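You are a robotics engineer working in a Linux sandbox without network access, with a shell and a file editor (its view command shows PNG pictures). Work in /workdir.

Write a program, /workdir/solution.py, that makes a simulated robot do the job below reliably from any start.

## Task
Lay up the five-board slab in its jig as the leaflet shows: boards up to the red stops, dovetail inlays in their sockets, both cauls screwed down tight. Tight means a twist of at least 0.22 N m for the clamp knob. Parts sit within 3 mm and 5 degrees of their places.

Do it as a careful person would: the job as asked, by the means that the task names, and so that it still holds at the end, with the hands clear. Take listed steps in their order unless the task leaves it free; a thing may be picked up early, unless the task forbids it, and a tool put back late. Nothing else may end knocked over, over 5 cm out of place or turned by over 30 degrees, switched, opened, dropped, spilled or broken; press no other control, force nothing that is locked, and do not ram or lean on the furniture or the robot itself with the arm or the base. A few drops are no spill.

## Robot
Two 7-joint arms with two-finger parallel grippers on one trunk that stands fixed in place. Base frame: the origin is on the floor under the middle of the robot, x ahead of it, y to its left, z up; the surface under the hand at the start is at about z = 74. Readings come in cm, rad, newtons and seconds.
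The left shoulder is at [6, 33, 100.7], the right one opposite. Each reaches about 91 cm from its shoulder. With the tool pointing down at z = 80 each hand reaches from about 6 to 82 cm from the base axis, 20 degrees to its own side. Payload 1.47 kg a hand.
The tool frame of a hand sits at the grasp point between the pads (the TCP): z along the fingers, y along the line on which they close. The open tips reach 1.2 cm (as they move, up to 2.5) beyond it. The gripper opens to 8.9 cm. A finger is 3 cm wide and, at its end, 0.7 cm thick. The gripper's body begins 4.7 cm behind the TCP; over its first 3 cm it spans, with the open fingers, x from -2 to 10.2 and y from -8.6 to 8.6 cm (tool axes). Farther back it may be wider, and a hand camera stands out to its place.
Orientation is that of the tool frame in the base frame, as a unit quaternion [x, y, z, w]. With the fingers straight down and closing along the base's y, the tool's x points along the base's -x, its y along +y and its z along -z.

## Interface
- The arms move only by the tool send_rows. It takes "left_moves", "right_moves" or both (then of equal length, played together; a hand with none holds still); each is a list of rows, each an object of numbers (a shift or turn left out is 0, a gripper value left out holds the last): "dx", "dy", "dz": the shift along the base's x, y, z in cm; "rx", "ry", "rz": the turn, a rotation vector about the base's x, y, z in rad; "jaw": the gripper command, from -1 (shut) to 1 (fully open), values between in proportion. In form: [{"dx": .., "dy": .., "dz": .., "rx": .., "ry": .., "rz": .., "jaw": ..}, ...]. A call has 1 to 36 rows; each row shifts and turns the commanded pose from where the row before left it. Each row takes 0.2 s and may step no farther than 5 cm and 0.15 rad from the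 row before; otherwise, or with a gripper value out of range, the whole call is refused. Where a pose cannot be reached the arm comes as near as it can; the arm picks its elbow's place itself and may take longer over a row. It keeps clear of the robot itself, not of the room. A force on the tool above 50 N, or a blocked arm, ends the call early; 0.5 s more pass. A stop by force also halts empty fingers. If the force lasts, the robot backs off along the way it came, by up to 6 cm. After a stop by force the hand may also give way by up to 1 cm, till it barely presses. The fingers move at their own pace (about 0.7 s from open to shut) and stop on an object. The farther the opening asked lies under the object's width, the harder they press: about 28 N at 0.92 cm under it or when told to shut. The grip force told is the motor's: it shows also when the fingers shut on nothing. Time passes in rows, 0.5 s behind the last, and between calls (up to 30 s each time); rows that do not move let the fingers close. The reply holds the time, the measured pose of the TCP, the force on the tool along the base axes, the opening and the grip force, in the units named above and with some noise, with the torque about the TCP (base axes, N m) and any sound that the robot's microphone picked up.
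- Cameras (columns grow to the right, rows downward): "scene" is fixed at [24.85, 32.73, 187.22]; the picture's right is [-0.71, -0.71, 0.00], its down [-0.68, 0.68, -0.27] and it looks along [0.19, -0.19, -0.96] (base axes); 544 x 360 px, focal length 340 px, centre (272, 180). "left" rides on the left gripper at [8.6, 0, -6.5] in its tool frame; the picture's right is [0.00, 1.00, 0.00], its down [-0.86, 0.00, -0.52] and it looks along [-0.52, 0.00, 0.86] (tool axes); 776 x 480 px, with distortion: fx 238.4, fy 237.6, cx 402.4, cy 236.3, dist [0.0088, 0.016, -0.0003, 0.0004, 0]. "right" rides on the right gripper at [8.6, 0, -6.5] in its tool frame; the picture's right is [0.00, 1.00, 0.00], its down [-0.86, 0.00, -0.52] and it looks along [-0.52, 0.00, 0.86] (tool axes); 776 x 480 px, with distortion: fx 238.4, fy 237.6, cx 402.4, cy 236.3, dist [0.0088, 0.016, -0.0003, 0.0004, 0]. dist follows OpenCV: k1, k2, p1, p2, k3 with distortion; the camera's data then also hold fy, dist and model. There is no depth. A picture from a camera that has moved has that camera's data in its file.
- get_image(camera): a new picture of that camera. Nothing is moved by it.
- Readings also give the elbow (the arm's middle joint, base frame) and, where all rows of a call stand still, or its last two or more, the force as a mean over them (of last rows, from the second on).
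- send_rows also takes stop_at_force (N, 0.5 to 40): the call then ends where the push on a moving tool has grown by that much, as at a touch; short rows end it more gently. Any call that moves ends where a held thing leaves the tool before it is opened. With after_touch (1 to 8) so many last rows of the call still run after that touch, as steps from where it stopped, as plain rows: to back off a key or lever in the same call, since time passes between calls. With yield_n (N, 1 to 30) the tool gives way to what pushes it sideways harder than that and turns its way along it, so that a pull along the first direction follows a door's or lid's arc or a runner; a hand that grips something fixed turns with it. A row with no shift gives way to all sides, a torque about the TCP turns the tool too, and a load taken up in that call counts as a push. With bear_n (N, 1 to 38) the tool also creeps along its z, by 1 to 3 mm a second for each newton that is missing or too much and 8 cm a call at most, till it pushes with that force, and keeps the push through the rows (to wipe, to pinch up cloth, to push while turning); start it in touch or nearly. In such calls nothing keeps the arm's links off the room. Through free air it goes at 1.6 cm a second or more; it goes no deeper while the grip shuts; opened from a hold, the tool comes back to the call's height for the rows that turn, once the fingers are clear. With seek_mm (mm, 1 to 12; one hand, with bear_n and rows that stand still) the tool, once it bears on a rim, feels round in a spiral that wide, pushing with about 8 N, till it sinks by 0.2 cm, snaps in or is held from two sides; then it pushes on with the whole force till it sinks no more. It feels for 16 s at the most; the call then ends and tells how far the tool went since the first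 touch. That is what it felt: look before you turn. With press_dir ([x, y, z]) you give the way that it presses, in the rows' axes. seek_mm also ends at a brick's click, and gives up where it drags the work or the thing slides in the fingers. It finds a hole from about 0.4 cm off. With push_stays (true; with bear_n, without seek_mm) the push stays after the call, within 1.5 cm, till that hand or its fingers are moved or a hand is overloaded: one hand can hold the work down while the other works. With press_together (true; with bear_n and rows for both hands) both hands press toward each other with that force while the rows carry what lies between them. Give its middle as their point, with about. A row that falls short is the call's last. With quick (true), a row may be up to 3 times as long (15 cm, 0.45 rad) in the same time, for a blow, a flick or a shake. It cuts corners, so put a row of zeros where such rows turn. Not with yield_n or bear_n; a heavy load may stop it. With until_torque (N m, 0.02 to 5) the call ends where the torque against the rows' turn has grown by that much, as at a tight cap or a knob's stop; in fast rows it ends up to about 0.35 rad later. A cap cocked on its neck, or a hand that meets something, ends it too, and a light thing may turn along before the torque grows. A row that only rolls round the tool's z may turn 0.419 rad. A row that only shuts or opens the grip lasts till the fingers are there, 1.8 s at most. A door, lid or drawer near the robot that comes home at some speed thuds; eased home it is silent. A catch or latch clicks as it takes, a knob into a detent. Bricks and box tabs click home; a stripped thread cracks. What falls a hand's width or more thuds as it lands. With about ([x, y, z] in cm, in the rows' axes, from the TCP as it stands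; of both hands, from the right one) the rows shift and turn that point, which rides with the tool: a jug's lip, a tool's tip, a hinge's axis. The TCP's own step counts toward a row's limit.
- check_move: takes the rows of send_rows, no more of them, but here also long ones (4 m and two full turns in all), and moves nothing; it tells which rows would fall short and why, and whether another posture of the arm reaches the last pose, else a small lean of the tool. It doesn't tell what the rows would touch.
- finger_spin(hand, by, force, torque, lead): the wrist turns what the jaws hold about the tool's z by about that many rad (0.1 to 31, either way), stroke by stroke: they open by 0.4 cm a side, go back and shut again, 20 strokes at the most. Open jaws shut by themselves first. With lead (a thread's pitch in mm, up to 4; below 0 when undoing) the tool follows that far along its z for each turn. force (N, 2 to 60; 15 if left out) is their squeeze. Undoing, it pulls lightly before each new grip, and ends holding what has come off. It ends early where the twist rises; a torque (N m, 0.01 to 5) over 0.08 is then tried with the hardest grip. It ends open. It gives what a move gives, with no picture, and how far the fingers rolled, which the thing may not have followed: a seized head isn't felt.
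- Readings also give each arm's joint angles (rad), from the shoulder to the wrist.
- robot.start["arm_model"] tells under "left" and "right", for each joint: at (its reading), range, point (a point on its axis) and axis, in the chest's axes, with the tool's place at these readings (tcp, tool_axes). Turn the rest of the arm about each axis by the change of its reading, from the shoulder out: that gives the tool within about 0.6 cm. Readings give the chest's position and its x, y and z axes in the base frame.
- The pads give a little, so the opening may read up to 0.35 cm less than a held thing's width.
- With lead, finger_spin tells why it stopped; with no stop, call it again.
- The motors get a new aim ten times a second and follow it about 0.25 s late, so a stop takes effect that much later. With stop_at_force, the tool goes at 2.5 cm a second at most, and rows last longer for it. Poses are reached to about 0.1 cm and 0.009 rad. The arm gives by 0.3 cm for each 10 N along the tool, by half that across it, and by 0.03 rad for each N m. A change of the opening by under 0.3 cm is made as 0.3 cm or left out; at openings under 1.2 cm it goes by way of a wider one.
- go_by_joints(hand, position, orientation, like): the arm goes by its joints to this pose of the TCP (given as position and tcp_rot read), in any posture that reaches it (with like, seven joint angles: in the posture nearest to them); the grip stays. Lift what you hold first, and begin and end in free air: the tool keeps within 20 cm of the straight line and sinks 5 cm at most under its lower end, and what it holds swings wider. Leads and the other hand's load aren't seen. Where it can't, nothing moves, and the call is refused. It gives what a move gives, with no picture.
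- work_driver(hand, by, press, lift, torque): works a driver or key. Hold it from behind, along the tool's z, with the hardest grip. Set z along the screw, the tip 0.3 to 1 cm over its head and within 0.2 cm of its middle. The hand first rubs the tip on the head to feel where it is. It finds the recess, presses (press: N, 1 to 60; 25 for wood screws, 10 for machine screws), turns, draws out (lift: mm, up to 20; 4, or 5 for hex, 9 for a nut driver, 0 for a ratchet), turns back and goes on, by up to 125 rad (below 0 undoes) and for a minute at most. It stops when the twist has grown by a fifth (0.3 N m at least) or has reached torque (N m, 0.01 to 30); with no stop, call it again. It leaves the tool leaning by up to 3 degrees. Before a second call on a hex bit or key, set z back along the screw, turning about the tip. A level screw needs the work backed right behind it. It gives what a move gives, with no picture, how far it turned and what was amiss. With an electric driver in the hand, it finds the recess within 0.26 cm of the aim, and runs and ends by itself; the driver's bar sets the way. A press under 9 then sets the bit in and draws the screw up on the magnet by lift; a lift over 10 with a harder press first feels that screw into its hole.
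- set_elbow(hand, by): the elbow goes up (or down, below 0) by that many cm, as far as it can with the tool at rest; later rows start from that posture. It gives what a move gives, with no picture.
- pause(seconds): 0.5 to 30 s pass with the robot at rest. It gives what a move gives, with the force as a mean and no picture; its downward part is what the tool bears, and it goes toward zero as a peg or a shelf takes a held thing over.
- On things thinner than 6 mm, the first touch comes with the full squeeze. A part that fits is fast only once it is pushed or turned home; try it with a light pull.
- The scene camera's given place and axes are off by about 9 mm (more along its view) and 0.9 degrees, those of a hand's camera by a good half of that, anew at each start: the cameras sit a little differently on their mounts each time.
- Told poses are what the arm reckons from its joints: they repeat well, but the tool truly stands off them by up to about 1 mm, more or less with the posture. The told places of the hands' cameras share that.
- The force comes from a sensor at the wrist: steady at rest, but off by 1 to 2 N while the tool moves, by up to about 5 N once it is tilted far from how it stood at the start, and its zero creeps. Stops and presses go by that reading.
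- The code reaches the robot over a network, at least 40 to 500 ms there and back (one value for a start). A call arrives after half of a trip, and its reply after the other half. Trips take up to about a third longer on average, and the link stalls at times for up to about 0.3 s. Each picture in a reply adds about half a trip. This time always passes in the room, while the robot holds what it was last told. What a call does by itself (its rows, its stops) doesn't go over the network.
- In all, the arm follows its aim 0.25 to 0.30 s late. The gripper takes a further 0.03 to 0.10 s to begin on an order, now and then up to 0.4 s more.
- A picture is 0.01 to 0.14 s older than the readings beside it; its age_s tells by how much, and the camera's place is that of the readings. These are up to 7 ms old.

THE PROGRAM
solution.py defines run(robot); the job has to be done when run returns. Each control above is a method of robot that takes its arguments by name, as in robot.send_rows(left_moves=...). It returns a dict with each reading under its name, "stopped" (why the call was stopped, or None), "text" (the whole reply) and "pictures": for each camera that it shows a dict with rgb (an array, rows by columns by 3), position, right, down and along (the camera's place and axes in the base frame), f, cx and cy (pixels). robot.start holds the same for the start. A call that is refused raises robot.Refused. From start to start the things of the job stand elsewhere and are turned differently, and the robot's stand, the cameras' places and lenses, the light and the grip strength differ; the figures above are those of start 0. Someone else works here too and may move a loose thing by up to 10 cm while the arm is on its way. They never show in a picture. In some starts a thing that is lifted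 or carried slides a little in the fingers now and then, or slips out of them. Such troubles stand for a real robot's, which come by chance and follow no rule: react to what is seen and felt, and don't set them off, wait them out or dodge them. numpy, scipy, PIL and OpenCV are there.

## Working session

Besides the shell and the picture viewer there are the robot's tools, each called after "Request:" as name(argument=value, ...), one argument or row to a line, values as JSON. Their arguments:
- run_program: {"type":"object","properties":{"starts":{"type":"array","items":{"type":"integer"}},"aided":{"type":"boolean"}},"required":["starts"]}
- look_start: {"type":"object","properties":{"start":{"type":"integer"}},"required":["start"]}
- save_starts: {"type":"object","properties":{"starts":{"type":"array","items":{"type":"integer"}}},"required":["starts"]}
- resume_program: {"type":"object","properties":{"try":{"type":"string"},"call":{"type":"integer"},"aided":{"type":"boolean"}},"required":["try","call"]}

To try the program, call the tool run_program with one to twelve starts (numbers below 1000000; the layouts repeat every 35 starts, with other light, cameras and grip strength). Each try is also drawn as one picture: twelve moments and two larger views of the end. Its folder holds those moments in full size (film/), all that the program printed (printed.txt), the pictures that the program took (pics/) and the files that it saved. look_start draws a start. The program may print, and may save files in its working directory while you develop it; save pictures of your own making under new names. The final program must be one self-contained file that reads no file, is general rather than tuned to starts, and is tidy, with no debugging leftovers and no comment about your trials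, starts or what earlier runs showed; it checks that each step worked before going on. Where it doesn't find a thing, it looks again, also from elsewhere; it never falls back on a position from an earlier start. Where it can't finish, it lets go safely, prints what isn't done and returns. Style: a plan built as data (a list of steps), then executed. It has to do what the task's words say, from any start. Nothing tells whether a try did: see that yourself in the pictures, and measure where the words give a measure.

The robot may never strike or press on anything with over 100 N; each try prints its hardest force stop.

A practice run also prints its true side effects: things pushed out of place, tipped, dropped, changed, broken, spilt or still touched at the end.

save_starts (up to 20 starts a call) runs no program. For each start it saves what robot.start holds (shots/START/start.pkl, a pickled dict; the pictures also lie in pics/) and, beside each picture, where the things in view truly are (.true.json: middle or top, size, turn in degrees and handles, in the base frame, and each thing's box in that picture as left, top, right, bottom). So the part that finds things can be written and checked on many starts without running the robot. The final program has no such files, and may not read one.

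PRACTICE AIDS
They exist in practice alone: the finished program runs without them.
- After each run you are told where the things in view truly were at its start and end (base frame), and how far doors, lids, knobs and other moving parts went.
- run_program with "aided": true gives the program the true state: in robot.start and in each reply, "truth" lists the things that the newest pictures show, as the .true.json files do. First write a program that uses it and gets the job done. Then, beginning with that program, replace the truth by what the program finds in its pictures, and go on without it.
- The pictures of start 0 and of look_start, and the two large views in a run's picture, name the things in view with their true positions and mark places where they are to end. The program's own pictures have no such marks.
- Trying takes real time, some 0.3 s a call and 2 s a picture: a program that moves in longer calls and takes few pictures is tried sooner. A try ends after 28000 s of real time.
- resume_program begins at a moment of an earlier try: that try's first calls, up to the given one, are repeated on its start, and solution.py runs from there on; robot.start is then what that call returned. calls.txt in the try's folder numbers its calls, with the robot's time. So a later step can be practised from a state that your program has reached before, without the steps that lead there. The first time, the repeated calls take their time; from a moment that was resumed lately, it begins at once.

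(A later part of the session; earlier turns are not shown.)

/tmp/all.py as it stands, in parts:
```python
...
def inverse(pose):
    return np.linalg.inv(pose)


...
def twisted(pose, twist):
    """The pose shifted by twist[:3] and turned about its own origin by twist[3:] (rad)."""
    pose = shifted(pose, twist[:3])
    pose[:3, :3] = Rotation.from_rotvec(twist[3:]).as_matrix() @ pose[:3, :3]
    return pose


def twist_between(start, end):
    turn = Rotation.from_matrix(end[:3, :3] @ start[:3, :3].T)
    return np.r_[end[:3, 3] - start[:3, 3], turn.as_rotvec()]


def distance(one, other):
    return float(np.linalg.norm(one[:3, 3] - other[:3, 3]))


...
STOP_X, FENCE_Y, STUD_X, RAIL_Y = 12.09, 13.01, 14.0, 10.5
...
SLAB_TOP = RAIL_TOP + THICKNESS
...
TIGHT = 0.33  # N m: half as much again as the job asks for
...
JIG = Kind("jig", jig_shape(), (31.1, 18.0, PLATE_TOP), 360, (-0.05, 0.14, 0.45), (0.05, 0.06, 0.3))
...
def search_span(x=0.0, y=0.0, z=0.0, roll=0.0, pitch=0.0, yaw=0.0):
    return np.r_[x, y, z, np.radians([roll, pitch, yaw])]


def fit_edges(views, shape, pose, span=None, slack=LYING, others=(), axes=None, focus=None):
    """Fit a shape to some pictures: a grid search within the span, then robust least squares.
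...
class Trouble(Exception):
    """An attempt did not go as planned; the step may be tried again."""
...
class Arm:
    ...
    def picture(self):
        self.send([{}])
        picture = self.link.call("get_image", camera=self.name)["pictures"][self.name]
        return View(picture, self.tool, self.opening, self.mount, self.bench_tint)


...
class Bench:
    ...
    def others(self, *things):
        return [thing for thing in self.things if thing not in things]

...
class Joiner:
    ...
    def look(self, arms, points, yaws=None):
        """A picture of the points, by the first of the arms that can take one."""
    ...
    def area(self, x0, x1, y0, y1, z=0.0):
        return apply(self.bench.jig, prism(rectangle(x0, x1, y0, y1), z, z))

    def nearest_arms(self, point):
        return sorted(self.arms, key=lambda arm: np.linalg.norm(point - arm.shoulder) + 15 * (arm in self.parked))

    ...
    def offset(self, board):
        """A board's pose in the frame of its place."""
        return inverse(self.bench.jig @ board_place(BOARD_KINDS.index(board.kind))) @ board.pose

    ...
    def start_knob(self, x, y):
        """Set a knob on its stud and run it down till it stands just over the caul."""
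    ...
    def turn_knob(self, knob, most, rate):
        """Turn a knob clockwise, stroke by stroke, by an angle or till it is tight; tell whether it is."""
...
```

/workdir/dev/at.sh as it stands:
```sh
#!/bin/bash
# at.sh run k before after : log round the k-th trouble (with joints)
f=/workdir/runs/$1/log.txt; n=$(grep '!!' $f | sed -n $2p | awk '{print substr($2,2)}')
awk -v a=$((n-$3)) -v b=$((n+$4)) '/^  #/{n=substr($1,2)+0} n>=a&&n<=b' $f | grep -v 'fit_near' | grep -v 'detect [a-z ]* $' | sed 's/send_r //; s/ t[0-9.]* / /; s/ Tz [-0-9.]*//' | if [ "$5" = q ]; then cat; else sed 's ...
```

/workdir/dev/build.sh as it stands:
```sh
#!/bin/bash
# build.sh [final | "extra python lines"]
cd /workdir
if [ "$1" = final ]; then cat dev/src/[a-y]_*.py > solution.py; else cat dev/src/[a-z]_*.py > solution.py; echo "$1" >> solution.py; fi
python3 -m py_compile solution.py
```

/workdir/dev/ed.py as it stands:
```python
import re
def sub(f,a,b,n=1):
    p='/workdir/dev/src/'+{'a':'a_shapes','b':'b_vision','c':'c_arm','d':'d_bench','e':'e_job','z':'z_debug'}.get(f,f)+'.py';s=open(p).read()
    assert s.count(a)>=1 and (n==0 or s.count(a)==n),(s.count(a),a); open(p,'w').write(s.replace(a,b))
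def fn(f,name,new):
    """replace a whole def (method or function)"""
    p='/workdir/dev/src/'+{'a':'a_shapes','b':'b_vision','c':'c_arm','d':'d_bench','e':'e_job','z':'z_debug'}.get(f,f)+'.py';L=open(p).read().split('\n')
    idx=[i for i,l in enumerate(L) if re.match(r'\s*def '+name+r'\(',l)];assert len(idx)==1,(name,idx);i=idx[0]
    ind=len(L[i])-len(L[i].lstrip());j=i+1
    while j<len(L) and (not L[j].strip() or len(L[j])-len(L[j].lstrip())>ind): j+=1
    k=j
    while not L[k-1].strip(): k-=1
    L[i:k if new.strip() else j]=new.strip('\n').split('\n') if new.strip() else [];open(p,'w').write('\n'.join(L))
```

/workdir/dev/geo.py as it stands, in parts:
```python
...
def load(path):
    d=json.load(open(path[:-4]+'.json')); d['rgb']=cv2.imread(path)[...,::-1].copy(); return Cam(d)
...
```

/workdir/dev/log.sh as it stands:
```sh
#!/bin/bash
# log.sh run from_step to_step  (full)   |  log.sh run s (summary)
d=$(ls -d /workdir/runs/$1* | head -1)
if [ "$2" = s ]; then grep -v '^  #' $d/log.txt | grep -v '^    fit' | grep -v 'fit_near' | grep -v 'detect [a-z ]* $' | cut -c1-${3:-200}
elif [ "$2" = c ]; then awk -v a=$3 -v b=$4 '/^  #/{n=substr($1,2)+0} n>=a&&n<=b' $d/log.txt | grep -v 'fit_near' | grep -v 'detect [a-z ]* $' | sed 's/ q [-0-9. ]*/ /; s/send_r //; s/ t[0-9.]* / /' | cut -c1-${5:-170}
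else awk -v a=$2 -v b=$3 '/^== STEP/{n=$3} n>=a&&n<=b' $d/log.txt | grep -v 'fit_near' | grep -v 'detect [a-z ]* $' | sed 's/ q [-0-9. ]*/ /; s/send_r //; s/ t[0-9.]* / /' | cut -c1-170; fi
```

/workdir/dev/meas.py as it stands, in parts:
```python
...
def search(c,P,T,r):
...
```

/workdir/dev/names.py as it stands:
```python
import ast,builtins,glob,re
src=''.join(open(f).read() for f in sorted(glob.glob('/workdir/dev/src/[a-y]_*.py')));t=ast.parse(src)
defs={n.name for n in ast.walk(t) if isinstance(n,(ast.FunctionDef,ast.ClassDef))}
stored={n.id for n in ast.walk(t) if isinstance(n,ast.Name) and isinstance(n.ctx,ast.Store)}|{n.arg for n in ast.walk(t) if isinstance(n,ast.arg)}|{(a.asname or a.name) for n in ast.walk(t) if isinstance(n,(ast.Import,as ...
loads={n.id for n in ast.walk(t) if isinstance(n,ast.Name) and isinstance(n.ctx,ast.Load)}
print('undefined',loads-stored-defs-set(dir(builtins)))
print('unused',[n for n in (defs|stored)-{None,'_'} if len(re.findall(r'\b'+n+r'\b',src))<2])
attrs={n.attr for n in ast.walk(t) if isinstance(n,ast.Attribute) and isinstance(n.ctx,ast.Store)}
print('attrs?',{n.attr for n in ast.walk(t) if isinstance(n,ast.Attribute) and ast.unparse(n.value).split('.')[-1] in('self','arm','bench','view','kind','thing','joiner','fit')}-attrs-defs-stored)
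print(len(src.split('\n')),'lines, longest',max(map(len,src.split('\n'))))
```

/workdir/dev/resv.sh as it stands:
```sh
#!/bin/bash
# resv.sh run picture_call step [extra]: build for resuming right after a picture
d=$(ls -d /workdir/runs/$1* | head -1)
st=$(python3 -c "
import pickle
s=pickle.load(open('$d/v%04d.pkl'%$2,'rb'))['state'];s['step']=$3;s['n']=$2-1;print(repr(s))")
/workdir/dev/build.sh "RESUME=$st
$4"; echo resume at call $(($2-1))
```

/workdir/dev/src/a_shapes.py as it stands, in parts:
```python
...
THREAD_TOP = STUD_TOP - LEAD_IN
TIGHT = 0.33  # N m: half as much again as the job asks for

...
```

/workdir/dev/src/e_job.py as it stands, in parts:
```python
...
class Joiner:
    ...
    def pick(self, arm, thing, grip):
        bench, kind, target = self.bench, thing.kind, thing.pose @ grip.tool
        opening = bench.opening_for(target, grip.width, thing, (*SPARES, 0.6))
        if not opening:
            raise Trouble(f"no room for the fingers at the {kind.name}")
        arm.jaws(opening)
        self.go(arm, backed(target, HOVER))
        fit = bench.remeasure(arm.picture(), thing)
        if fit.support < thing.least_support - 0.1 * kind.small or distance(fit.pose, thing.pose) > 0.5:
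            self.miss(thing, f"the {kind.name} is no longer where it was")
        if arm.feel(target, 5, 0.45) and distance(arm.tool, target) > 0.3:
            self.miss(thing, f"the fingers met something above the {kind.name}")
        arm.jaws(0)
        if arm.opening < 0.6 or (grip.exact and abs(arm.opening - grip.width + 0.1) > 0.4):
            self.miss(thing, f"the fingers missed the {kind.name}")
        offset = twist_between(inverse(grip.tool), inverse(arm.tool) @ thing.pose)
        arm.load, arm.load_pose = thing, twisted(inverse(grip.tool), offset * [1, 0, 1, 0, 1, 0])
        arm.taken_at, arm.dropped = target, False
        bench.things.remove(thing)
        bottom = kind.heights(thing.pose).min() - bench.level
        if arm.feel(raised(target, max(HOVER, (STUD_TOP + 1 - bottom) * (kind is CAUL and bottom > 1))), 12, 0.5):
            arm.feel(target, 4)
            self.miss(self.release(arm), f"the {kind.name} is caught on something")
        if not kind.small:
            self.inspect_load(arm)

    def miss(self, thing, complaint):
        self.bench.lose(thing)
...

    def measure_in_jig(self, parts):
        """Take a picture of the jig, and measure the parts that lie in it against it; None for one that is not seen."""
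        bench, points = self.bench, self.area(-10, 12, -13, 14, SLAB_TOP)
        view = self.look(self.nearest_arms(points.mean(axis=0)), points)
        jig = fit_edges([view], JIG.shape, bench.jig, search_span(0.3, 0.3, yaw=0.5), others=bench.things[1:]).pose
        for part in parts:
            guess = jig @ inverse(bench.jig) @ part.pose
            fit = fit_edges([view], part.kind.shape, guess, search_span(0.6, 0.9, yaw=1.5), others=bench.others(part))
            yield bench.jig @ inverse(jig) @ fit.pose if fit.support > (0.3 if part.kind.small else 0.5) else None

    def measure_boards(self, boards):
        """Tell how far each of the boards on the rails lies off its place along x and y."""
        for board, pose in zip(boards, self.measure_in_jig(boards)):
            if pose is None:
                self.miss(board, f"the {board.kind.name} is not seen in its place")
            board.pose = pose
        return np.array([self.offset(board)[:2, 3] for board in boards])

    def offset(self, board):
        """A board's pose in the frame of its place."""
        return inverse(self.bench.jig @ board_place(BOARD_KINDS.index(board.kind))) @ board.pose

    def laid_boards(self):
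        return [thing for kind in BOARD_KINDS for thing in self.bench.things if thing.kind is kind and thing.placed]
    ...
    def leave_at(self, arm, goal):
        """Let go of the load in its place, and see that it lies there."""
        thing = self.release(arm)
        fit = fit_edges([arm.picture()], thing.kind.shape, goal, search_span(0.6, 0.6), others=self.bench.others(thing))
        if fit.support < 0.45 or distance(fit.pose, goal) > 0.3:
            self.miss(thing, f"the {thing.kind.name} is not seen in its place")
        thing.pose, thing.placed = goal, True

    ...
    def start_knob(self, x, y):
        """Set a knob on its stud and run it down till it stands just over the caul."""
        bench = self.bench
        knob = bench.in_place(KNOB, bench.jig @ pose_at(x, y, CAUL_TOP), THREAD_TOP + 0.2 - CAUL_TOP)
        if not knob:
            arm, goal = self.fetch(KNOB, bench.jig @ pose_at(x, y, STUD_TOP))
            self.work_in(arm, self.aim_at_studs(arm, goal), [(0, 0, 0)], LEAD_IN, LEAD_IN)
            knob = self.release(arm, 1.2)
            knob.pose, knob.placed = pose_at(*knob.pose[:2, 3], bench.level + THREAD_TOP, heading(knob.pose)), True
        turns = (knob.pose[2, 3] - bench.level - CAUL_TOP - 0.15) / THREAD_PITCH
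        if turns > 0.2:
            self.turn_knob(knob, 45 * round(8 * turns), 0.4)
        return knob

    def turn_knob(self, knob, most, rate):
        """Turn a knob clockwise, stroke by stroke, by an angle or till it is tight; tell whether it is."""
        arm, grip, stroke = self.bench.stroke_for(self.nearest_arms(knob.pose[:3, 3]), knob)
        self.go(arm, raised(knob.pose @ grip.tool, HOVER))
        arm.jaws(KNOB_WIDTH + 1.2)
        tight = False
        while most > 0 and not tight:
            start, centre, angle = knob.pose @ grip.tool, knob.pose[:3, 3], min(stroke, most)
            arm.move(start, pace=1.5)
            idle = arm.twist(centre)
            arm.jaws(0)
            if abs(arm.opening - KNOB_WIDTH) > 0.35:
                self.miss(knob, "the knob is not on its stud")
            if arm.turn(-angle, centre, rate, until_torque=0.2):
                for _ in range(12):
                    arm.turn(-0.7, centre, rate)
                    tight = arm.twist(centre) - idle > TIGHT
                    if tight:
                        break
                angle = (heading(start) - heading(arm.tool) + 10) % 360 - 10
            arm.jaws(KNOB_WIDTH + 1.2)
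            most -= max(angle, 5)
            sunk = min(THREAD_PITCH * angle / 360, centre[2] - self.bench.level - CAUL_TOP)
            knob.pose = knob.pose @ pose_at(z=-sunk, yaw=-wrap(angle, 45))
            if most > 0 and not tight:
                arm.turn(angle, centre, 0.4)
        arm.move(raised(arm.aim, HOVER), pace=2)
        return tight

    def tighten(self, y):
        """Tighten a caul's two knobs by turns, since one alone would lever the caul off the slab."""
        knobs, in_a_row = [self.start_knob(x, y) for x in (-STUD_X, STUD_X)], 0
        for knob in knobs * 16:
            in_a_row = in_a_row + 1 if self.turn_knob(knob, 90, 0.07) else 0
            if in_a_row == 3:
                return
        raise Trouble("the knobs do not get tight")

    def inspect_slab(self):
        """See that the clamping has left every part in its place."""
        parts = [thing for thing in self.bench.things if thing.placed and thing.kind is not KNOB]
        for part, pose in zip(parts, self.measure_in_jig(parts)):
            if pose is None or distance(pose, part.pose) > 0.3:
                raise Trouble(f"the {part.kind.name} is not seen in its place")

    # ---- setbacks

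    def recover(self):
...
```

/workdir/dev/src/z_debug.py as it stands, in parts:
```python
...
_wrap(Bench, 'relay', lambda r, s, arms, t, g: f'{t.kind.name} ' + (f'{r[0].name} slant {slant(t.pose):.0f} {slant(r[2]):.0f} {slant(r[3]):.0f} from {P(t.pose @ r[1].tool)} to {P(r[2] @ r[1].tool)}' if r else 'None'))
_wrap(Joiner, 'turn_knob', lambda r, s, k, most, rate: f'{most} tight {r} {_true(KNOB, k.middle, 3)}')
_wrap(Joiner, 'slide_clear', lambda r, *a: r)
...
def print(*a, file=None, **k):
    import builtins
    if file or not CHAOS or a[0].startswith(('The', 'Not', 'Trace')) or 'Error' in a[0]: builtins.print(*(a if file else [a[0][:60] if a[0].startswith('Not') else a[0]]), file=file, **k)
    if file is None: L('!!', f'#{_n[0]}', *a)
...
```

View /workdir/view/m.png

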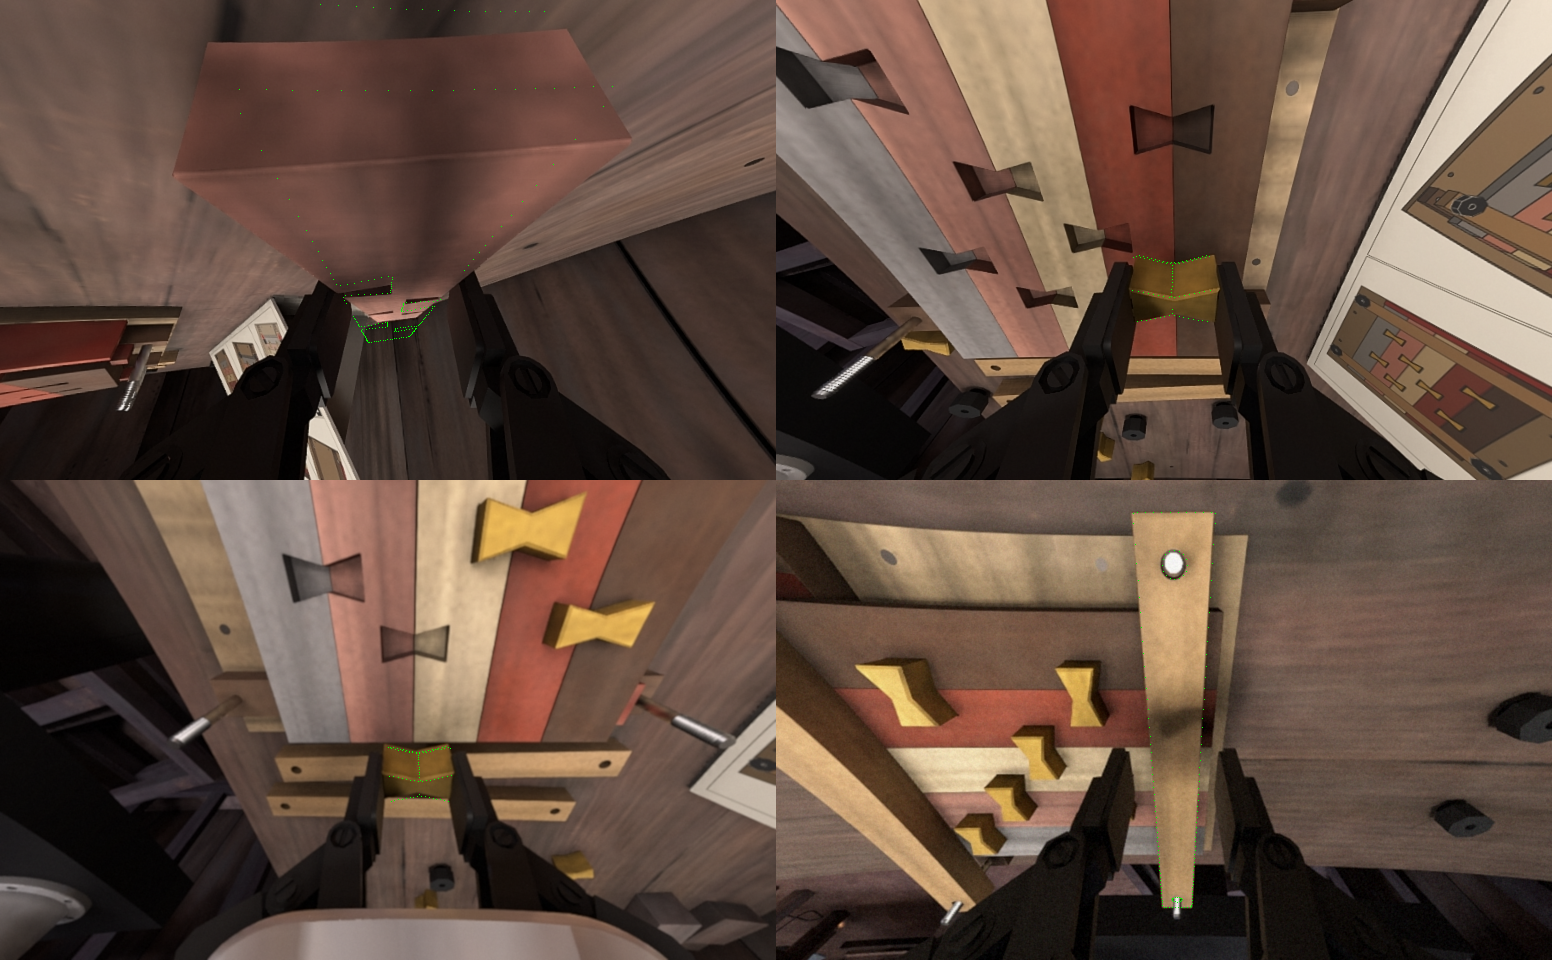

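```bash
cd /workdir; cat > /tmp/e.py <<'E'
exec(open('/workdir/dev/ed.py').read())
fn('e','measure_in_jig','''
    def look_at_slab(self):
        points = self.area(-10, 12, -13, 14, SLAB_TOP)
        return self.look(self.nearest_arms(points.mean(axis=0)), points)
''')
fn('e','measure_boards','''
    def measure_boards(self, boards):
        """Take a picture of the boards on the rails, and tell how far each lies off its place along x and y."""
        bench, view = self.bench, self.look_at_slab()
        jig = fit_edges([view], JIG.shape, bench.jig, search_span(0.3, 0.3, yaw=0.5), others=bench.things[1:]).pose
        for board in boards:
            guess = jig @ inverse(bench.jig) @ board.pose
            fit = fit_edges([view], board.kind.shape, guess, search_span(0.6, 0.9, yaw=1.5), others=bench.others(board))
            if fit.support < 0.5:
                self.miss(board, f"the {board.kind.name} is not seen in its place")
            board.pose = bench.jig @ inverse(jig) @ fit.pose
        return np.array([self.offset(board)[:2, 3] for board in boards])
''')
fn('e','inspect_slab','''
    def inspect_slab(self):
        """See that the clamping has left every part in its place."""
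        bench, view = self.bench, self.look_at_slab()
        for part in (thing for thing in bench.things if thing.placed):
            fit = fit_edges([view], part.kind.shape, part.pose, search_span(0.3, 0.3), others=bench.others(part))
            if fit.seen > 0.4 and fit.support < 0.38:
                raise Trouble(f"the {part.kind.name} is not seen in its place")
''')
fn('e','inspect_load','''
    def inspect_load(self, arm, exact=True):
        """Measure how the part sits in the fingers now, and return the picture. In an exact grip it cannot roll."""
        view, kind, tool = arm.picture(), arm.load.kind, arm.tool
        if kind.small:
            spans, slack, lenience = [search_span(y=0.1, z=0.9)], [0.005, 0.005, 0.3, 0.001, 0.001, 0.001], 0.28
        else:
            spans = [search_span(x=0.6 * wide, y=0.2, z=0.5 * wide, pitch=5 * wide) for wide in (0.4, 1, 2)]
            slack, lenience = ([0.5, 0.1, 0.3, 0.015, 0.15, 0.015], 0) if exact else ([0.5, 0.3, 0.3, 0.1, 0.15, 0.1], 0.12)
        fits = [fit_edges([view], kind.shape, tool @ arm.load_pose, span, np.array(slack), axes=tool[:3, :3]) for span in spans]
        best = max(fits, key=lambda fit: fit.support + 0.04 * (fit is fits[0]))
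        if best.support < arm.load.least_support - lenience:
            raise Trouble(f"the {kind.name} is not clear in the fingers")
        slide = twist_between(arm.load_pose, inverse(tool) @ best.pose)
        arm.load_pose = twisted(arm.load_pose, slide * ([0, 0, slide[2] > 0.2, 0, 0, 0] if kind.small else [1, 0, 1, 0, 1, 0]))
        return view
''')
sub('e','''        if not kind.small:
            self.inspect_load(arm)

    def miss''','''        if not kind.small:
            self.inspect_load(arm, grip.exact)

    def miss''')
sub('e','if fit.support < 0.45 or distance(fit.pose, goal) > 0.3:','if fit.support < 0.45 or distance(fit.pose, goal) > (0.3 if thing.kind.small else 0.6):')
E
python3 /tmp/e.py; python3 dev/names.py
for p in "40 1" "44 2" "52 2" "55 1" "65 1"; do set -- $p; echo "=== $1"; dev/at.sh 022_start$1 $2 1 75 | grep -E '> (pick|lose|look_round|relay|release|slide|drag)|left the tool|!!' | cut -c1-150 | head -9; done
```

```text
undefined set()
unused []
attrs? set()
1867 lines, longest 149
=== 40
  #182 l 11 stop_at=12 (55.84 46.54 79.34|-85.4 -0.2 -0.3) F [0.1, 0.1, -0.6] w 0.0 {'stopped': 'stopped in row 7 (left hand): the held thing left the
!! #182 lay the grey board: the grey board slipped out of the fingers
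 > lose grey board (55.83 46.50 76.67|4.6 0.3 0.1) by recover TRUE [('grey ', [55.9, 46.7, 75.0], -85.0, 0)]
 > look_round grey board [55.84 46.5  76.54] 10 views 3 -> [55.76 46.55 74.9 ] (55.75 46.54 73.90|4.7 0.3 -0.1) slant 0 sup 0.95 TRUE [('grey ', [55.9
 > pick left grey board (55.77 46.55 73.87|4.7 0.0 -0.1) grip (0.00 0.00 2.61|-90.0 0.0 0.0) exact True load (-0.02 -0.00 2.56|-90.0 0.0 0.1)
 > release grey board in jig (-9.76 -0.52 2.93|0.0 -0.0 -0.1)
=== 44
 > pick left inlay (66.01 -0.43 79.07|179.6 0.0 -0.0) grip (0.00 0.00 3.60|90.0 0.0 0.0) exact True load (0.01 -0.00 3.65|90.0 0.0 0.0)
  #373 l 11 (63.80 14.64 87.16|-89.8 -0.2 -0.1) F [-0.1, 0.4, 0.0] w 0.0 {'stopped': 'stopped in row 10 (left hand): the held thing left the tool; the
!! #373 set inlay 1 between red and cream: the inlay slipped out of the fingers
 > lose inlay (63.79 14.61 83.51|-179.8 -0.1 0.2) by recover TRUE [('dovet', [68.1, 4.8, 79.2], 90.0, 0), ('dovet', [64.1, 12.1, 80.2], -90.0, 0), ('d
 > look_round inlay [63.8  14.62 76.62] 10 views 3 -> [63.99 12.1  80.06] (63.99 12.10 78.86|-180.0 -0.3 -0.0) slant 0 sup 0.85 TRUE [('dovet', [68.1,
 > look_round inlay [63.99 12.1  80.06] 4 views 3 -> [63.97 12.1  80.07] (63.94 12.10 78.87|0.1 1.8 0.1) slant 2 sup 0.82 TRUE [('dovet', [64.1, 12.1,
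 > relay inlay left slant 0 0 0 from (63.98 12.11 81.94|-0.2 0.0 -0.0) to (61.63 20.10 82.14|-0.0 -0.0 0.0)
 > pick left inlay (64.02 12.08 78.87|0.2 0.0 0.0) grip (-0.00 -0.00 3.07|0.0 -0.0 0.0) exact False load (0.05 0.00 3.08|-0.0 0.1 -0.0)
 > release inlay in jig (1.08 9.99 4.77|0.0 -0.1 -0.2)
=== 52
  #397 r 11 stop_at=12 (52.33 -48.34 81.99|68.9 0.4 -0.2) F [-0.2, -1.8, -0.3] w 0.0 {'stopped': 'stopped in row 11 (right hand): the held thing left 
!! #397 set inlay 1 between red and cream: the inlay slipped out of the fingers
 > lose inlay (52.34 -48.33 78.47|158.9 0.2 -0.0) by recover TRUE [('dovet', [53.3, -45.7, 75.0], -109.0, 90)]
 > look_round inlay [ 52.34 -48.33  76.53] 10 views 3 -> [ 53.23 -45.71  75.  ] (53.64 -44.58 75.03|160.3 -0.5 -91.4) slant 91 sup 0.67 TRUE [('dovet'
 > look_round inlay [ 53.23 -45.71  75.  ] 4 views 3 -> [ 53.23 -45.72  75.04] (53.62 -44.59 75.05|160.8 -1.5 -90.4) slant 90 sup 0.66 TRUE [('dovet',
 > pick right inlay (72.09 -39.37 74.02|93.5 -0.0 0.0) grip (0.00 0.00 3.60|-90.0 0.0 0.0) exact True load (0.05 -0.00 3.61|-90.0 0.0 0.2)
 > release inlay in jig (3.22 -1.42 3.97|-179.9 0.2 0.1)
 > pick right inlay (75.11 -33.32 74.02|-175.9 -0.0 0.0) grip (0.00 0.00 3.60|-90.0 0.0 0.0) exact True load (-0.00 -0.00 3.60|-90.0 0.0 0.1)
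 > release inlay in jig (-1.15 2.00 3.97|-179.7 0.2 0.1)
=== 55
 > pick left cream board (45.31 50.17 74.00|-4.8 -0.0 0.0) grip (0.00 0.00 2.61|90.0 0.0 0.0) exact True load (0.01 -0.00 2.59|90.0 0.0 -0.2)
  #116 l 27 (45.31 50.12 87.05|85.1 -0.3 -0.1) F [-0.4, -0.4, 0.1] w 0.0 {'stopped': 'stopped in row 5 (left hand): the held thing left the tool; the 
!! #116 lay the cream board: the cream board slipped out of the fingers
 > lose cream board (45.32 50.15 84.46|-4.9 -0.1 0.2) by recover TRUE [('cream', [46.2, 50.1, 75.0], -101.0, 0)]
 > look_round cream board [45.32 50.15 76.53] 10 views 3 -> [46.24 50.17 74.99] (46.23 50.17 73.99|-10.7 0.5 -0.0) slant 0 sup 0.87 TRUE [('cream', [4
 > pick left cream board (46.25 50.15 73.96|-10.7 0.0 -0.1) grip (0.00 0.00 2.61|90.0 0.0 0.0) exact True load (-0.03 -0.00 2.52|90.0 -0.0 0.0)
 > release cream board in jig (-1.00 -0.46 2.96|-0.1 0.2 -0.1)
 > pick left pink board (76.46 48.69 73.97|-5.4 0.0 0.0) grip (-0.00 -0.40 2.79|90.0 -10.0 0.0) exact True load (-0.15 -0.00 2.78|90.0 0.0 -10.4)
 > release pink board in jig (-5.35 -0.43 2.97|0.1 -0.0 0.1)
=== 65
  #117 l 11 stop_at=12 (44.18 40.36 79.91|-88.9 0.1 -0.1) F [-0.2, -0.4, 0.2] w 0.12 {'stopped': 'stopped in row 8 (left hand): the held thing left th
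!! #117 lay the cream board: the cream board slipped out of the fingers
 > lose cream board (44.18 40.40 77.33|1.1 0.1 0.1) by recover TRUE [('cream', [44.1, 40.5, 75.0], -87.0, 0)]
 > look_round cream board [44.18 40.4  76.59] 10 views 3 -> [44.09 40.36 74.99] (44.09 40.36 73.99|2.9 0.0 -0.1) slant 0 sup 0.86 TRUE [('cream', [44.
 > pick left cream board (44.07 40.40 73.97|2.9 0.0 -0.0) grip (0.00 0.00 2.61|-90.0 0.0 0.0) exact True load (-0.06 -0.00 2.55|-90.0 0.0 -0.0)
 > release cream board in jig (-0.98 -0.54 2.91|-0.1 0.1 -0.2)
 > relay pink board left slant 0 0 0 from (80.76 36.67 77.09|95.2 0.0 -9.0) to (72.31 35.89 77.14|89.8 0.0 -9.0)
 > pick left pink board (81.07 36.68 73.99|5.3 0.0 -0.2) grip (-0.36 0.00 3.05|90.0 0.0 -9.0) exact False load (0.10 -0.12 3.05|90.0 -9.0 -0.3)
 > release pink board in jig (12.11 30.89 -0.08|-0.1 -0.0 0.2)
```

```bash
cd /workdir; cat runs/022_*/log.txt | grep -o "{'[a-z_ ]*': .\{0,60\}" | sed 's/[0-9]\+/N/g; s/left\|right/H/g' | sort | uniq -c | sort -rn | head; cat runs/022_*/log.txt | grep -o "'[a-z_ ]*sound[^}]*" | sort | uniq -c; cat runs/022_*/log.txt | grep -o 'Tz [-0-9.]*' | awk '{print $2}' | sort -g | sed -n '1p;$p'; dev/log.sh 022_start60 25 25 | tail -22 | cut -c1-110; dev/build.sh final; awk 'length>120' solution.py | wc -l;  awk 'length>130' solution.py | wc -l
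```

```text
    452 {'stopped': "stopped in row N (H hand): touch"}
     68 {'stopped': 'stopped in row N (H hand): the torque grew by the amount
     50 {'stopped': 'stopped in row N (H hand): the torque grew by the amoun
     15 {'stopped': 'stopped in row N (H hand): the torque grew by the amou
      3 {'stopped': 'stopped in row N (H hand): the held thing H the tool;
      1 {'stopped': 'stopped in row N (H hand): the held thing H the tool
      1 {'stopped': 'stopped in row N (H hand): the held thing H the too
      1 {'heard': 'thud'}
-0.62
0.66
  #899 r 1 (69.52 -10.51 83.99|124.6 -0.2 -0.0) F [0.53, 0.01, 0.62] Tz 0.03 w 3.32 
  #900 r 9 until_t=0.2 (69.52 -10.51 83.98|123.8 -0.2 -0.0) F [-1.1, 0.1, 0.1] Tz -0.14 w 3.32 {'stopped': 'st
  #901 r 1 (69.52 -10.51 83.97|124.1 -0.2 -0.0) F [-0.5, -0.2, 0.2] Tz 0.07 w 3.32 
  #902 r 1 (69.52 -10.51 83.97|123.5 -0.1 0.1) F [1.5, 1.0, 0.3] Tz 0.28 w 3.32 
  #903 r 1 (69.52 -10.51 83.96|122.8 -0.1 0.1) F [-1.9, -1.1, 1.1] Tz 0.27 w 3.32 
  #904 r 1 (69.52 -10.51 83.96|122.2 0.1 0.1) F [-1.7, -0.6, 1.1] Tz 0.27 w 3.32 
  #905 r 1 (69.52 -10.51 83.95|121.6 0.0 0.3) F [-2.0, -1.0, 1.4] Tz 0.27 w 3.32 
  #906 r 1 (69.52 -10.51 83.94|120.6 -0.0 0.2) F [-0.1, 0.4, 0.4] Tz 0.33 w 3.32 
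  #907 r 1 (69.52 -10.52 83.94|120.1 -0.5 0.1) F [0.17, 0.06, 0.37] Tz 0.0 w 4.56 
  #908 r 5 (69.56 -10.51 88.50|120.1 -0.5 0.0) F [-0.1, -0.2, 0.4] Tz 0.0 w 4.56 
 > turn_knob 90 tight True [('clamp', [69.5, -10.5, 82.0], -36.0, 0)]
  #909 r 10 (41.46 -10.63 88.48|155.5 0.4 0.0) F [0.1, 0.1, 0.6] Tz -0.01 w 4.56 
  #910 r 5 (41.44 -10.53 83.94|155.5 0.4 0.0) F [-0.1, -0.2, 0.2] Tz 0.01 w 4.56 
  #911 r 1 (41.45 -10.45 83.96|155.6 0.3 -0.1) F [0.55, 1.11, 0.81] Tz -0.11 w 3.32 
  #912 r 23 until_t=0.2 (41.47 -10.46 83.96|154.5 0.1 -0.1) F [-0.8, 1.2, 2.4] Tz -0.42 w 3.32 {'stopped': 'st
  #913 r 1 (41.47 -10.46 83.96|154.7 0.1 -0.0) F [1.3, 1.0, 0.6] Tz -0.14 w 3.32 
  #914 r 1 (41.47 -10.46 83.96|154.6 0.1 -0.1) F [-1.4, -0.6, 2.7] Tz 0.09 w 3.32 
  #915 r 1 (41.47 -10.46 83.96|154.2 0.1 -0.1) F [-0.3, -1.3, 0.7] Tz 0.34 w 3.32 
  #916 r 1 (41.46 -10.45 83.96|153.7 0.2 -0.1) F [0.3, 0.1, 1.5] Tz 0.66 w 3.32 
  #917 r 1 (41.46 -10.46 83.96|152.5 0.2 -0.2) F [-0.02, -0.13, 0.77] Tz -0.01 w 4.56 
  #918 r 5 (41.47 -10.45 88.51|152.5 0.2 -0.2) F [0.0, -0.2, 0.5] Tz 0.0 w 4.56 
 > turn_knob 90 tight True []
62
18
```

```bash
cd /workdir; cat > /tmp/k.py <<'E'
import re,glob
for r in sorted(glob.glob('runs/022_*'))[:7]:
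    step=0;seq=[];out={}
    for l in open(r+'/log.txt'):
        if l.startswith('== STEP'): step=int(l.split()[2])
        if step in (22,25):
            m=re.search(r'\|(-?[\d.]+) .* Tz (-?[\d.]+) w ([\d.]+)',l)
            if m and float(m[3])<3.6: seq.append((float(m[1]),float(m[2])))
            if 'turn_knob' in l:
                out.setdefault(step,[]).append('%.0f°:'%((seq[0][0]-seq[-1][0]+10)%360-10)+','.join('%d'%(100*t) for _,t in seq[1:] if t>0.1)+('T' if 'True' in l else ''));seq=[]
    for k,v in out.items(): print(r[14:],k,' | '.join(v[-5:]))
E
python3 /tmp/k.py
```

```text
36 22 90°: | 90°: | 66°:24,12,34T | 17°:18,19,19,19,17,20,19,19,12,12,13,17,27,23,26,17,21,14,17,27,26,15,31,17,17,27,23,27,30,31,34T | 2°:19,43T
36 25 90°: | 90°: | 24°:15,20,18,25,28,30,26,28,17,18,13,21,28,31,31,38T | 16°:16,23,21,30,30,31,20,25,31,31,32,24,24,15,22,36T | 1°:20,47T
40 22 90°: | 90°: | 23°:19,15,18,21,24,28,28,11,15,14,30,18,20,37T | 16°:26,22,19,27,22,16,26,30,21,31,27,30,21,15,22,17,33,21,34T | 1°:28,43T
40 25 90°: | 90°: | 22°:21,20,27,18,32,25,14,18,26,34T | 18°:18,12,20,12,22,12,24,22,13,21,14,17,16,22,14,16,16,19,20,24,23,25,17,28,23,24,23,26,24,25,14,22,33,22,23,27,30,32,35T | 1°:38T
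43 22 90°: | 90°: | 68°:11,24,26,18,32,26,28,25,15,38T | 18°:15,16,12,19,12,19,14,22,21,28,33T | 1°:47T
43 25 90°: | 90°: | 24°:11,23,25,20,24,30,30,17,12,11,26,43T | 22°:11,26,33,33,20,19,18,32,23,18,33,31,14,36T | 1°:51T
44 22 90°: | 90°: | 343°:17,19,18,25,24,11,14,32,14,17,22,42T | 27°:13,15,19,11,16,12,17,12,15,20,12,16,19,24,21,17,24,18,26,30,33,33,33T | 1°:13,51T
44 25 90°: | 45°: | 25°:12,20,25,22,15,17,31,33,26,40T | 13°:22,22,25,24,18,28,21,33T | 2°:23,30,52T
46 22 90°: | 90°: | 25°:18,20,20,21,19,27,25,16,27,35T | 21°:14,20,22,24,12,25,25,14,11,25,25,28,24,26,27,23,28,26,28,28,23,35T | 1°:24,33T
46 25 90°: | 90°: | 24°:20,19,17,12,16,13,15,15,22,23,18,23,14,13,25,28,40T | 15°:20,11,24,19,15,23,27,27,11,23,26,18,28,25,19,22,25,30,27,25,31,30,24,32,36T | 1°:48T
47 22 90°: | 90°: | 341°:22,22,26,13,13,28,12,26,40T | 19°:11,14,17,18,11,14,15,19,13,14,23,25,26,18,20,26,25,27,21,16,23,28,13,28,20,31,28,14,28,12,28,14,28,22,26,18,24,28,28,25,30,31,28,20,16,26,33,30,35T | 1°:25,56T
47 25 90°: | 45°: | 22°:20,22,23,26,12,27,11,30,33T | 20°:15,41T | 1°:41T
52 22 90°: | 90°: | 25°:15,14,16,15,30,28,21,14,18,32,28,36T | 17°:20,12,17,14,17,20,21,20,19,21,21,23,19,21,23,26,19,26,15,22,12,21,28,27,27,27,28,33T | 1°:38T
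52 25 90°: | 90°:11 | 66°:21,16,13,23,22,25,22,15,28,37T | 18°:40,40,41,42,36,41,40,28,43,42,38,31,21,34,40,41,44,21,18,47,45,43,38,37,50T | 1°:48T
```

```bash
cd /workdir; dev/resv.sh 019_start26 941 24 "
def EXPERIMENT(j):
    global TIGHT
    k=j.start_knob(STUD_X,RAIL_Y)
    for TIGHT in (0.6,0.8,1.0): L('TIGHT',TIGHT); j.turn_knob(k,45,0.07)
"
```

```text
resume at call 940
```

Request:
resume_program(
  try="019_start26",
  call=940,
  aided=true,
)

```text
start 26: the program ran to its end; ended at 1919 s after 257 calls; force stops 0; side effects: none; picture: runs/023_start26/film.png
truly, at the start (base frame, cm): grey slab board middle [40.8, 26.5, 75.0], turned -89.0 degrees; dovetail inlay middle [65.4, -56.3, 75.2], turned -118.0 degrees; dovetail inlay middle [53.8, -41.8, 75.2], turned -100.0 degrees; pink slab board middle [60.5, 16.8, 75.0], turned -96.0 degrees; dovetail inlay middle [66.9, -36.0, 75.2], turned -136.0 degrees; dovetail inlay middle [40.0, -40.7, 75.2], turned -12.0 degrees; cream slab board middle [23.7, 25.2, 75.0], turned -90.0 degrees; dovetail inlay middle [50.6, -49.2, 75.2], turned -158.0 degrees; red slab board middle [52.4, 29.2, 75.0], turned 90.0 degrees; dovetail inlay middle [60.9, -13.3, 75.2], turned 144.0 degrees; dovetail inlay middle [33.4, -41.9, 75.2], turned 51.0 degrees; brown slab board middle [33.6, 28.6, 75.0], turned -94.0 degrees; clamping caul middle [39.0, -22.6, 75.0], turned -96.0 degrees; clamping caul middle [40.2, -29.5, 75.0], turned -93.0 degrees; clamp knob middle [47.0, -35.1, 75.0], turned 179.0 degrees; clamp knob middle [35.6, -50.4, 75.0], turned 115.0 degrees
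truly, at the end (base frame, cm): grey slab board middle [32.8, -5.0, 78.0], turned -90.0 degrees; dovetail inlay middle [43.8, -6.4, 79.2], turned -90.0 degrees; dovetail inlay middle [39.4, -3.0, 79.2], turned -90.0 degrees; pink slab board middle [37.2, -5.0, 78.0], turned -90.0 degrees; dovetail inlay middle [35.0, 1.0, 79.2], turned 90.0 degrees; dovetail inlay middle [39.4, -11.1, 79.2], turned 90.0 degrees; cream slab board middle [41.6, -5.0, 78.0], turned -90.0 degrees; dovetail inlay middle [48.2, -0.5, 79.2], turned -90.0 degrees; red slab board middle [46.0, -5.0, 78.0], turned -90.0 degrees; dovetail inlay middle [35.0, -8.0, 79.2], turned -90.0 degrees; dovetail inlay middle [48.1, -10.1, 79.2], turned 90.0 degrees; brown slab board middle [50.4, -5.0, 78.0], turned -90.0 degrees; clamping caul middle [40.6, -15.5, 80.0], turned -90.0 degrees; clamping caul middle [40.5, 5.5, 80.0], turned 90.0 degrees; clamp knob middle [26.5, 5.5, 82.0], turned 177.0 degrees; clamp knob middle [54.5, 5.5, 82.0], turned 63.0 degrees
```

```bash
cd /workdir; grep -c heard runs/023_start26/log.txt; python3 - <<'E'
import re
o=[]
for l in open('runs/023_start26/log.txt'):
    m=re.search(r'\|(-?[\d.]+) .* Tz (-?[\d.]+) w ([\d.]+)',l)
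    if m and float(m[3])<3.7 and float(m[2])>0.2: o.append('%.0f:%d'%(float(m[1]),100*float(m[2])))
    if 'TIGHT' in l or 'turn_knob' in l or 'heard' in l: print(' '.join(o[::2]));o=[];print(l.strip()[:150])
E
```

```text
0

TIGHT 0.6
167:43 165:53 164:36 163:53 161:53 160:22 160:35 158:55 157:43 156:45 154:43 153:54 152:43 151:46 150:59
> turn_knob 45 tight True [('clamp', [54.5, 5.5, 82.0], 85.0, 0)]

TIGHT 0.8
105:32 104:56 103:49 102:63 101:67 99:53 98:65 98:56 97:60 95:62 94:50 92:53 91:51 90:41 89:56 88:49 86:49 85:43 83:54 82:45 81:43 79:35 78:45 76:47 75:22 74:36 73:38 71:34 70:25 67:23 65:25 63:21
> turn_knob 45 tight False [('clamp', [54.5, 5.5, 82.0], 73.0, 0)]

TIGHT 1.0
96:31 94:59 93:60 92:68 91:68 89:65 90:70 89:61 87:53 86:63 84:62 83:54 83:49 81:51 80:51 79:51 77:50 75:49 75:43 74:50 72:53 71:49 70:45 68:43 67:41 66:46 64:32 63:35 61:36 60:32 59:23 57:27 55:22 54:24
> turn_knob 45 tight False [('clamp', [54.5, 5.5, 82.0], 63.0, 0)]
```

```bash
cd /workdir; cat > /tmp/e.py <<'E'
exec(open('/workdir/dev/ed.py').read())
sub('a',"TIGHT = 0.33  # N m: half as much again as the job asks for","SNUG, TIGHT = 0.27, 0.42  # N m: the job asks for 0.22, and a reading may overshoot what the knob holds")
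sub('e',"self.turn_knob(knob, 45 * round(8 * turns), 0.4)","self.turn_knob(knob, 45 * round(8 * turns), 0.4, SNUG)")
sub('e','''    def turn_knob(self, knob, most, rate):
        """Turn a knob clockwise, stroke by stroke, by an angle or till it is tight; tell whether it is."""''','''    def turn_knob(self, knob, most, rate, torque):
        """Turn a knob clockwise, stroke by stroke, by an angle or till it holds a torque; tell whether it does."""''')
sub('e',"until_torque=0.2)","until_torque=0.75 * torque)")
sub('e',"- idle > TIGHT","- idle > torque")
fn('e','tighten','''
    def tighten(self, y):
        """Tighten a caul's two knobs by turns, since one alone would lever the caul off the slab."""
        knobs = [self.start_knob(x, y) for x in (-STUD_X, STUD_X)]
        torques, stage = (SNUG, SNUG, TIGHT, TIGHT, TIGHT), 0
        for count, knob in enumerate(knobs * 16):
            share = 1.0 if count < 18 else 0.75  # a weak grip slips short of the full margin
            stage = stage + 1 if self.turn_knob(knob, 90, 0.07, share * torques[stage]) else 0
            if stage == len(torques):
                return
        raise Trouble("the knobs do not get tight")
''')
sub('z',"lambda r, s, k, most, rate: f'{most} tight","lambda r, s, k, most, rate, q: f'{most} {q} tight")
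E
python3 /tmp/e.py; cat dev/src/[a-y]_*.py > /tmp/before.py; awk 'length>120{print FILENAME":"FNR":"$0}' dev/src/[a-y]_*.py | sed 's#dev/src/\(.\)[a-z_]*.py#\1#'
```

```text
a:179:        notches = [[(sign * x, sign * (y + dy)) for x, dy in ((side, -neck), (inner, -wing), (inner, wing), (side, neck))]
a:181:        flank = [(sign * side, -sign * end), *(corner for notch in notches for corner in notch), (sign * side, sign * end)]
a:262:BOARD_KINDS = [Kind(f"{colour} board", board_shape(i), (BOARD_WIDTH, BOARD_LENGTH, THICKNESS), 360, *BOARD_TINTS[colour])
b:49:        bent = np.c_[x * gain + 2 * p1 * x * y + p2 * (r2 + 2 * x * x), y * gain + p1 * (r2 + 2 * y * y) + 2 * p2 * x * y]
b:75:        tints = tints[self.sees(grid.reshape(-1, 3), others).reshape(grid.shape[:2]) & (abs(grid[..., 0] - middle[0]) < depth)]
b:161:        chosen, jacobian, offsets, clarity = map(np.concatenate, zip(*[(scan.chosen, scan.jacobian, *scan.nearest_edges()) for scan in scans]))
b:173:    support = np.mean([matched @ share / (share.sum() + 0.5) for share in (shape.weights[chosen] ** 2 * [along_x, ~along_x])])
b:270:    places = corner + cell * np.transpose(np.unravel_index(dice.choice(chance.size, 1500, p=chance / chance.sum()), volume.shape))
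b:271:    turns = Rotation.from_euler("ZYX", dice.uniform(-1, 1, (1500, 3)) * ([np.pi] * 3 if kind.small else [np.pi, 0.2, 0.2]))
b:279:        best, places, turns = np.r_[best, new][chosen], np.r_[places, new_places][chosen], Rotation.concatenate([turns, new_turns])[chosen]
b:280:    return [twisted(np.eye(4), np.r_[place, turn]) @ heart for place, turn, score in zip(places, turns.as_rotvec(), best) if score > 0.1]
b:288:        gap = min(outline[:, 2].min() - middle[2], *(thing.kind.shape.gap(thing.pose, outline).min() for thing in known))
b:289:        return fit.support + 0.015 * fit.pose[2, 2] - 0.5 * max(0, -gap - 0.15, min(gap - 0.2, 0.4)) - (not is_apart(kind, fit.pose, kin))
b:299:    guesses = [kind.turned(rough, **angles) for rough in filling_poses(volume, kind, corner, cell)[:60:6] for angles in ({}, alike)]
b:303:                 for fit in sorted(fits, key=merit)[-keep:] for pitch, angles, way in product((0, 180), ({}, alike), (0.3, 0.9))]
b:314:            yield from (peak @ pose_at(yaw=turn) for peak in colour_peaks(view, JIG, BENCH_Z, ())[:1] for turn in (0, 180))
b:317:        fits = [fit_edges([view], JIG.shape, raised(guess, height), search_span(1.8, 1.8, yaw=3), FREE) for height in (-0.8, 0, 0.8)]
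b:318:        best = fit_edges([view], JIG.shape, max(fits, key=lambda fit: fit.support).pose, search_span(0.3, 0.3, 0.5), FREE)
b:351:    fits = [fit_edges([view], LEAFLET.shape, guess, search_span(2, 2.5, yaw=4)) for guess in sorted(guesses, key=rim_contrast)[-8:]]
c:43:    knee = np.interp(opening, [0, 5.3, MAX_OPENING], [4.2, 6.4, 7.7]), np.interp(opening, [0, MAX_OPENING], [-4.5, -6.5])
c:124:        if not 17 < stretch < 64.0 or abs(roll) > 150 or bend < (12 if stretch < 54 else -18) or self.crowds_trunk(tool):
c:145:            roll = np.degrees(self.side * self.reading("joint angles")[6]) if tool is self.aim else self.posture(tool)[2]
c:203:            if np.linalg.norm((apply(self.tool, points) - apply(target, points))[:, :2], axis=1).max() < tolerance * (1 + trial / 8):
c:208:        """Turn the tool about the upright through a point, by at most the rate (rad) a row; tell why it stopped early."""
d:40:        return [grip_at(sign * along, 0, 0.3, 3.0, 90 - 90 * sign, tilt, abs(along) / 6, along == 5.7 and abs(tilt) <= 20)
d:43:            for yaw in (90, -90) for along in (0, 2, -2, 4, -4, 6, -6) for tilt in TILTS[:7] for lean in (0, 5, -5, 9, -9)]
d:49:    frame = pose_at(*Thing(kind, pose).middle[:2], corners[:, 2].min(), np.degrees(np.arctan2(level_axis[1], level_axis[0])))
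d:56:            grip = small_grip(np.ptp(corners[:, 2]) - depth, width, yaw, tilt, extra, False, aside * (1 if kind.small else 3))
d:64:    grips = [grip for grip in flat_grips(kind) if grip.exact or not exact] if slant(pose) < (FLAT if kind.small else 45) else []
d:82:        return [thing for thing in self.things if thing.kind in STOCK and not thing.placed and kind in (None, thing.kind)]
d:106:            if thing.kind is kind and np.hypot(x, y) < 0.35 and -0.3 < z < leeway and max(slant(thing.pose), abs(turn)) < FLAT:
d:166:            for height, angle, back in product((14, 17, 20, 24, 28, 33, 39), (0, 10, 20, 30), (-12, -6, 0, 4, 8, 13, 19, 26)):
d:168:                options.append((np.linalg.norm(eye) + 0.3 * abs(back) + 3 * rank, shifted(tool, eye - tool[:3, :3] @ CAMERA_SEAT)))
d:198:            if all(self.hand_clearance(backed(tool, lift), width + spare, ignore) > 0.2 * spare for lift in (0, 2, HOVER)):
d:204:        holds = [(grip.cost + arm.effort(pose @ grip.tool), arm, grip) for grip, arm in product(grips_for(thing.kind, pose, exact), arms)]
d:209:        return (hold for hold in self.holds(arms, thing, pose, False) if self.opening_for(pose @ hold[2].tool, hold[2].width, thing, spares))
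d:217:            ends = [(arm.effort(goal @ grip.tool) + abs(arm.posture(goal @ grip.tool)[2] - arm.posture(pose @ grip.tool)[2]) / 400, goal)
d:229:        """The (arm, grip, angle) for long clockwise strokes at a knob on its stud, with the hand as upright as may be."""
d:233:            if all(np.isfinite(arm.effort(tool)) and self.hand_clearance(tool, KNOB_WIDTH + 1.2, knob) > 0.15 for tool in tools):
d:238:        """The (arm, tool, shift) by which finger tips pressed on a part can slide it to where it can be gripped, or None."""
d:242:        outline, top = outline[outline[:, 2] > thing.middle[2] - 0.5], np.ptp(kind.heights(kind.levelled(thing.pose))) / 2
d:247:            if on_bench and all(self.clearance(outline + share * shift, ignore=thing) > least for share in (0.25, 0.5, 0.75, 1)):
d:273:            yield from (pose for pose in poses if self.clearance(apply(raised(pose, lift), thing.kind.shape.points[::3]), ignore=thing) > 1.5)
d:276:        """Pairs of a pose at which to let a part go and the pose in which it then lies, in the frame of its resting place.
d:283:        angles = {1: [(0, 0)], 0: [(20 if kind.small else 41, 0), (90, 90)], -1: [(105, 90), (180, 180)]}[round(face[2])]
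d:304:            if np.isfinite(cost) and id(place) not in used and self.opening_for(place @ attitude @ grip.tool, grip.width, thing, (1.3,)):
d:309:        """The (arm, grip, pose of letting go, pose of rest) after which a part can go to a goal, or is at least better off."""
d:316:                if slant(rest) < slant(thing.pose) - FLAT or distance(place, HANDY_SPOT) < distance(thing.pose, HANDY_SPOT) - 4:
e:94:        arm.bench_tint = np.median([view.common_tints(jig[:3, 3], 19, bench.things)[0] for view, _ in sightings], axis=0)
e:124:        for spot in sorted([np.r_[near[:2], bench.level + 2.5], *grid], key=lambda spot: np.linalg.norm(spot - near))[:patches]:
e:156:        view = self.look([arm], apply(thing.pose, thing.kind.shape.corners), [yaw + turn for turn in (0, 30, -30, 60, -60, 90, -90, 180)])
e:199:            slack, lenience = ([0.5, 0.1, 0.3, 0.015, 0.15, 0.015], 0) if exact else ([0.5, 0.3, 0.3, 0.1, 0.15, 0.1], 0.12)
e:200:        fits = [fit_edges([view], kind.shape, tool @ arm.load_pose, span, np.array(slack), axes=tool[:3, :3]) for span in spans]
e:205:        arm.load_pose = twisted(arm.load_pose, slide * ([0, 0, slide[2] > 0.2, 0, 0, 0] if kind.small else [1, 0, 1, 0, 1, 0]))
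e:247:        for pull, tilt, along, arm, side in product((11, 7, 4), (10, 20, 30, 38, 45, 50), (0, 3, -3), self.arms, (0, 180)):
e:252:            if (drawn[0] < 0 and all(np.isfinite(arm.strain(tool)) for tool in (hook, raised(hook, HOVER), shifted(hook, drawn)))
e:253:                    and all(self.bench.hand_clearance(shifted(hook, share * drawn), 7.0, thing) > 0.5 for share in (0, 0.5, 1))
e:254:                    and all(self.bench.clearance(apply(thing.pose, thing.kind.shape.points) + share * drawn, ignore=thing) > 0.3 + 1.5 * (share == 1)
e:392:        """Hold the load over its place, drawn back for the camera to look down on that; return the picture and what may hide it."""
e:442:            fit = fit_edges([view], board.kind.shape, place, search_span(0.4, 0.4, yaw=1), others=[*bench.others(board), load], focus=goal[:3, 3])
e:466:        self.work_in(arm, raised(goal, STUD_TOP - SLAB_TOP), [(-STUD_X, 0, 0), (STUD_X, 0, 0)], 0.7, STUD_TOP - SLAB_TOP)
e:591:        plan += [Step(f"run down the {end} {side} knob", "start_knob", (x, y)) for end, x in (("far", STUD_X), ("near", -STUD_X))]
```

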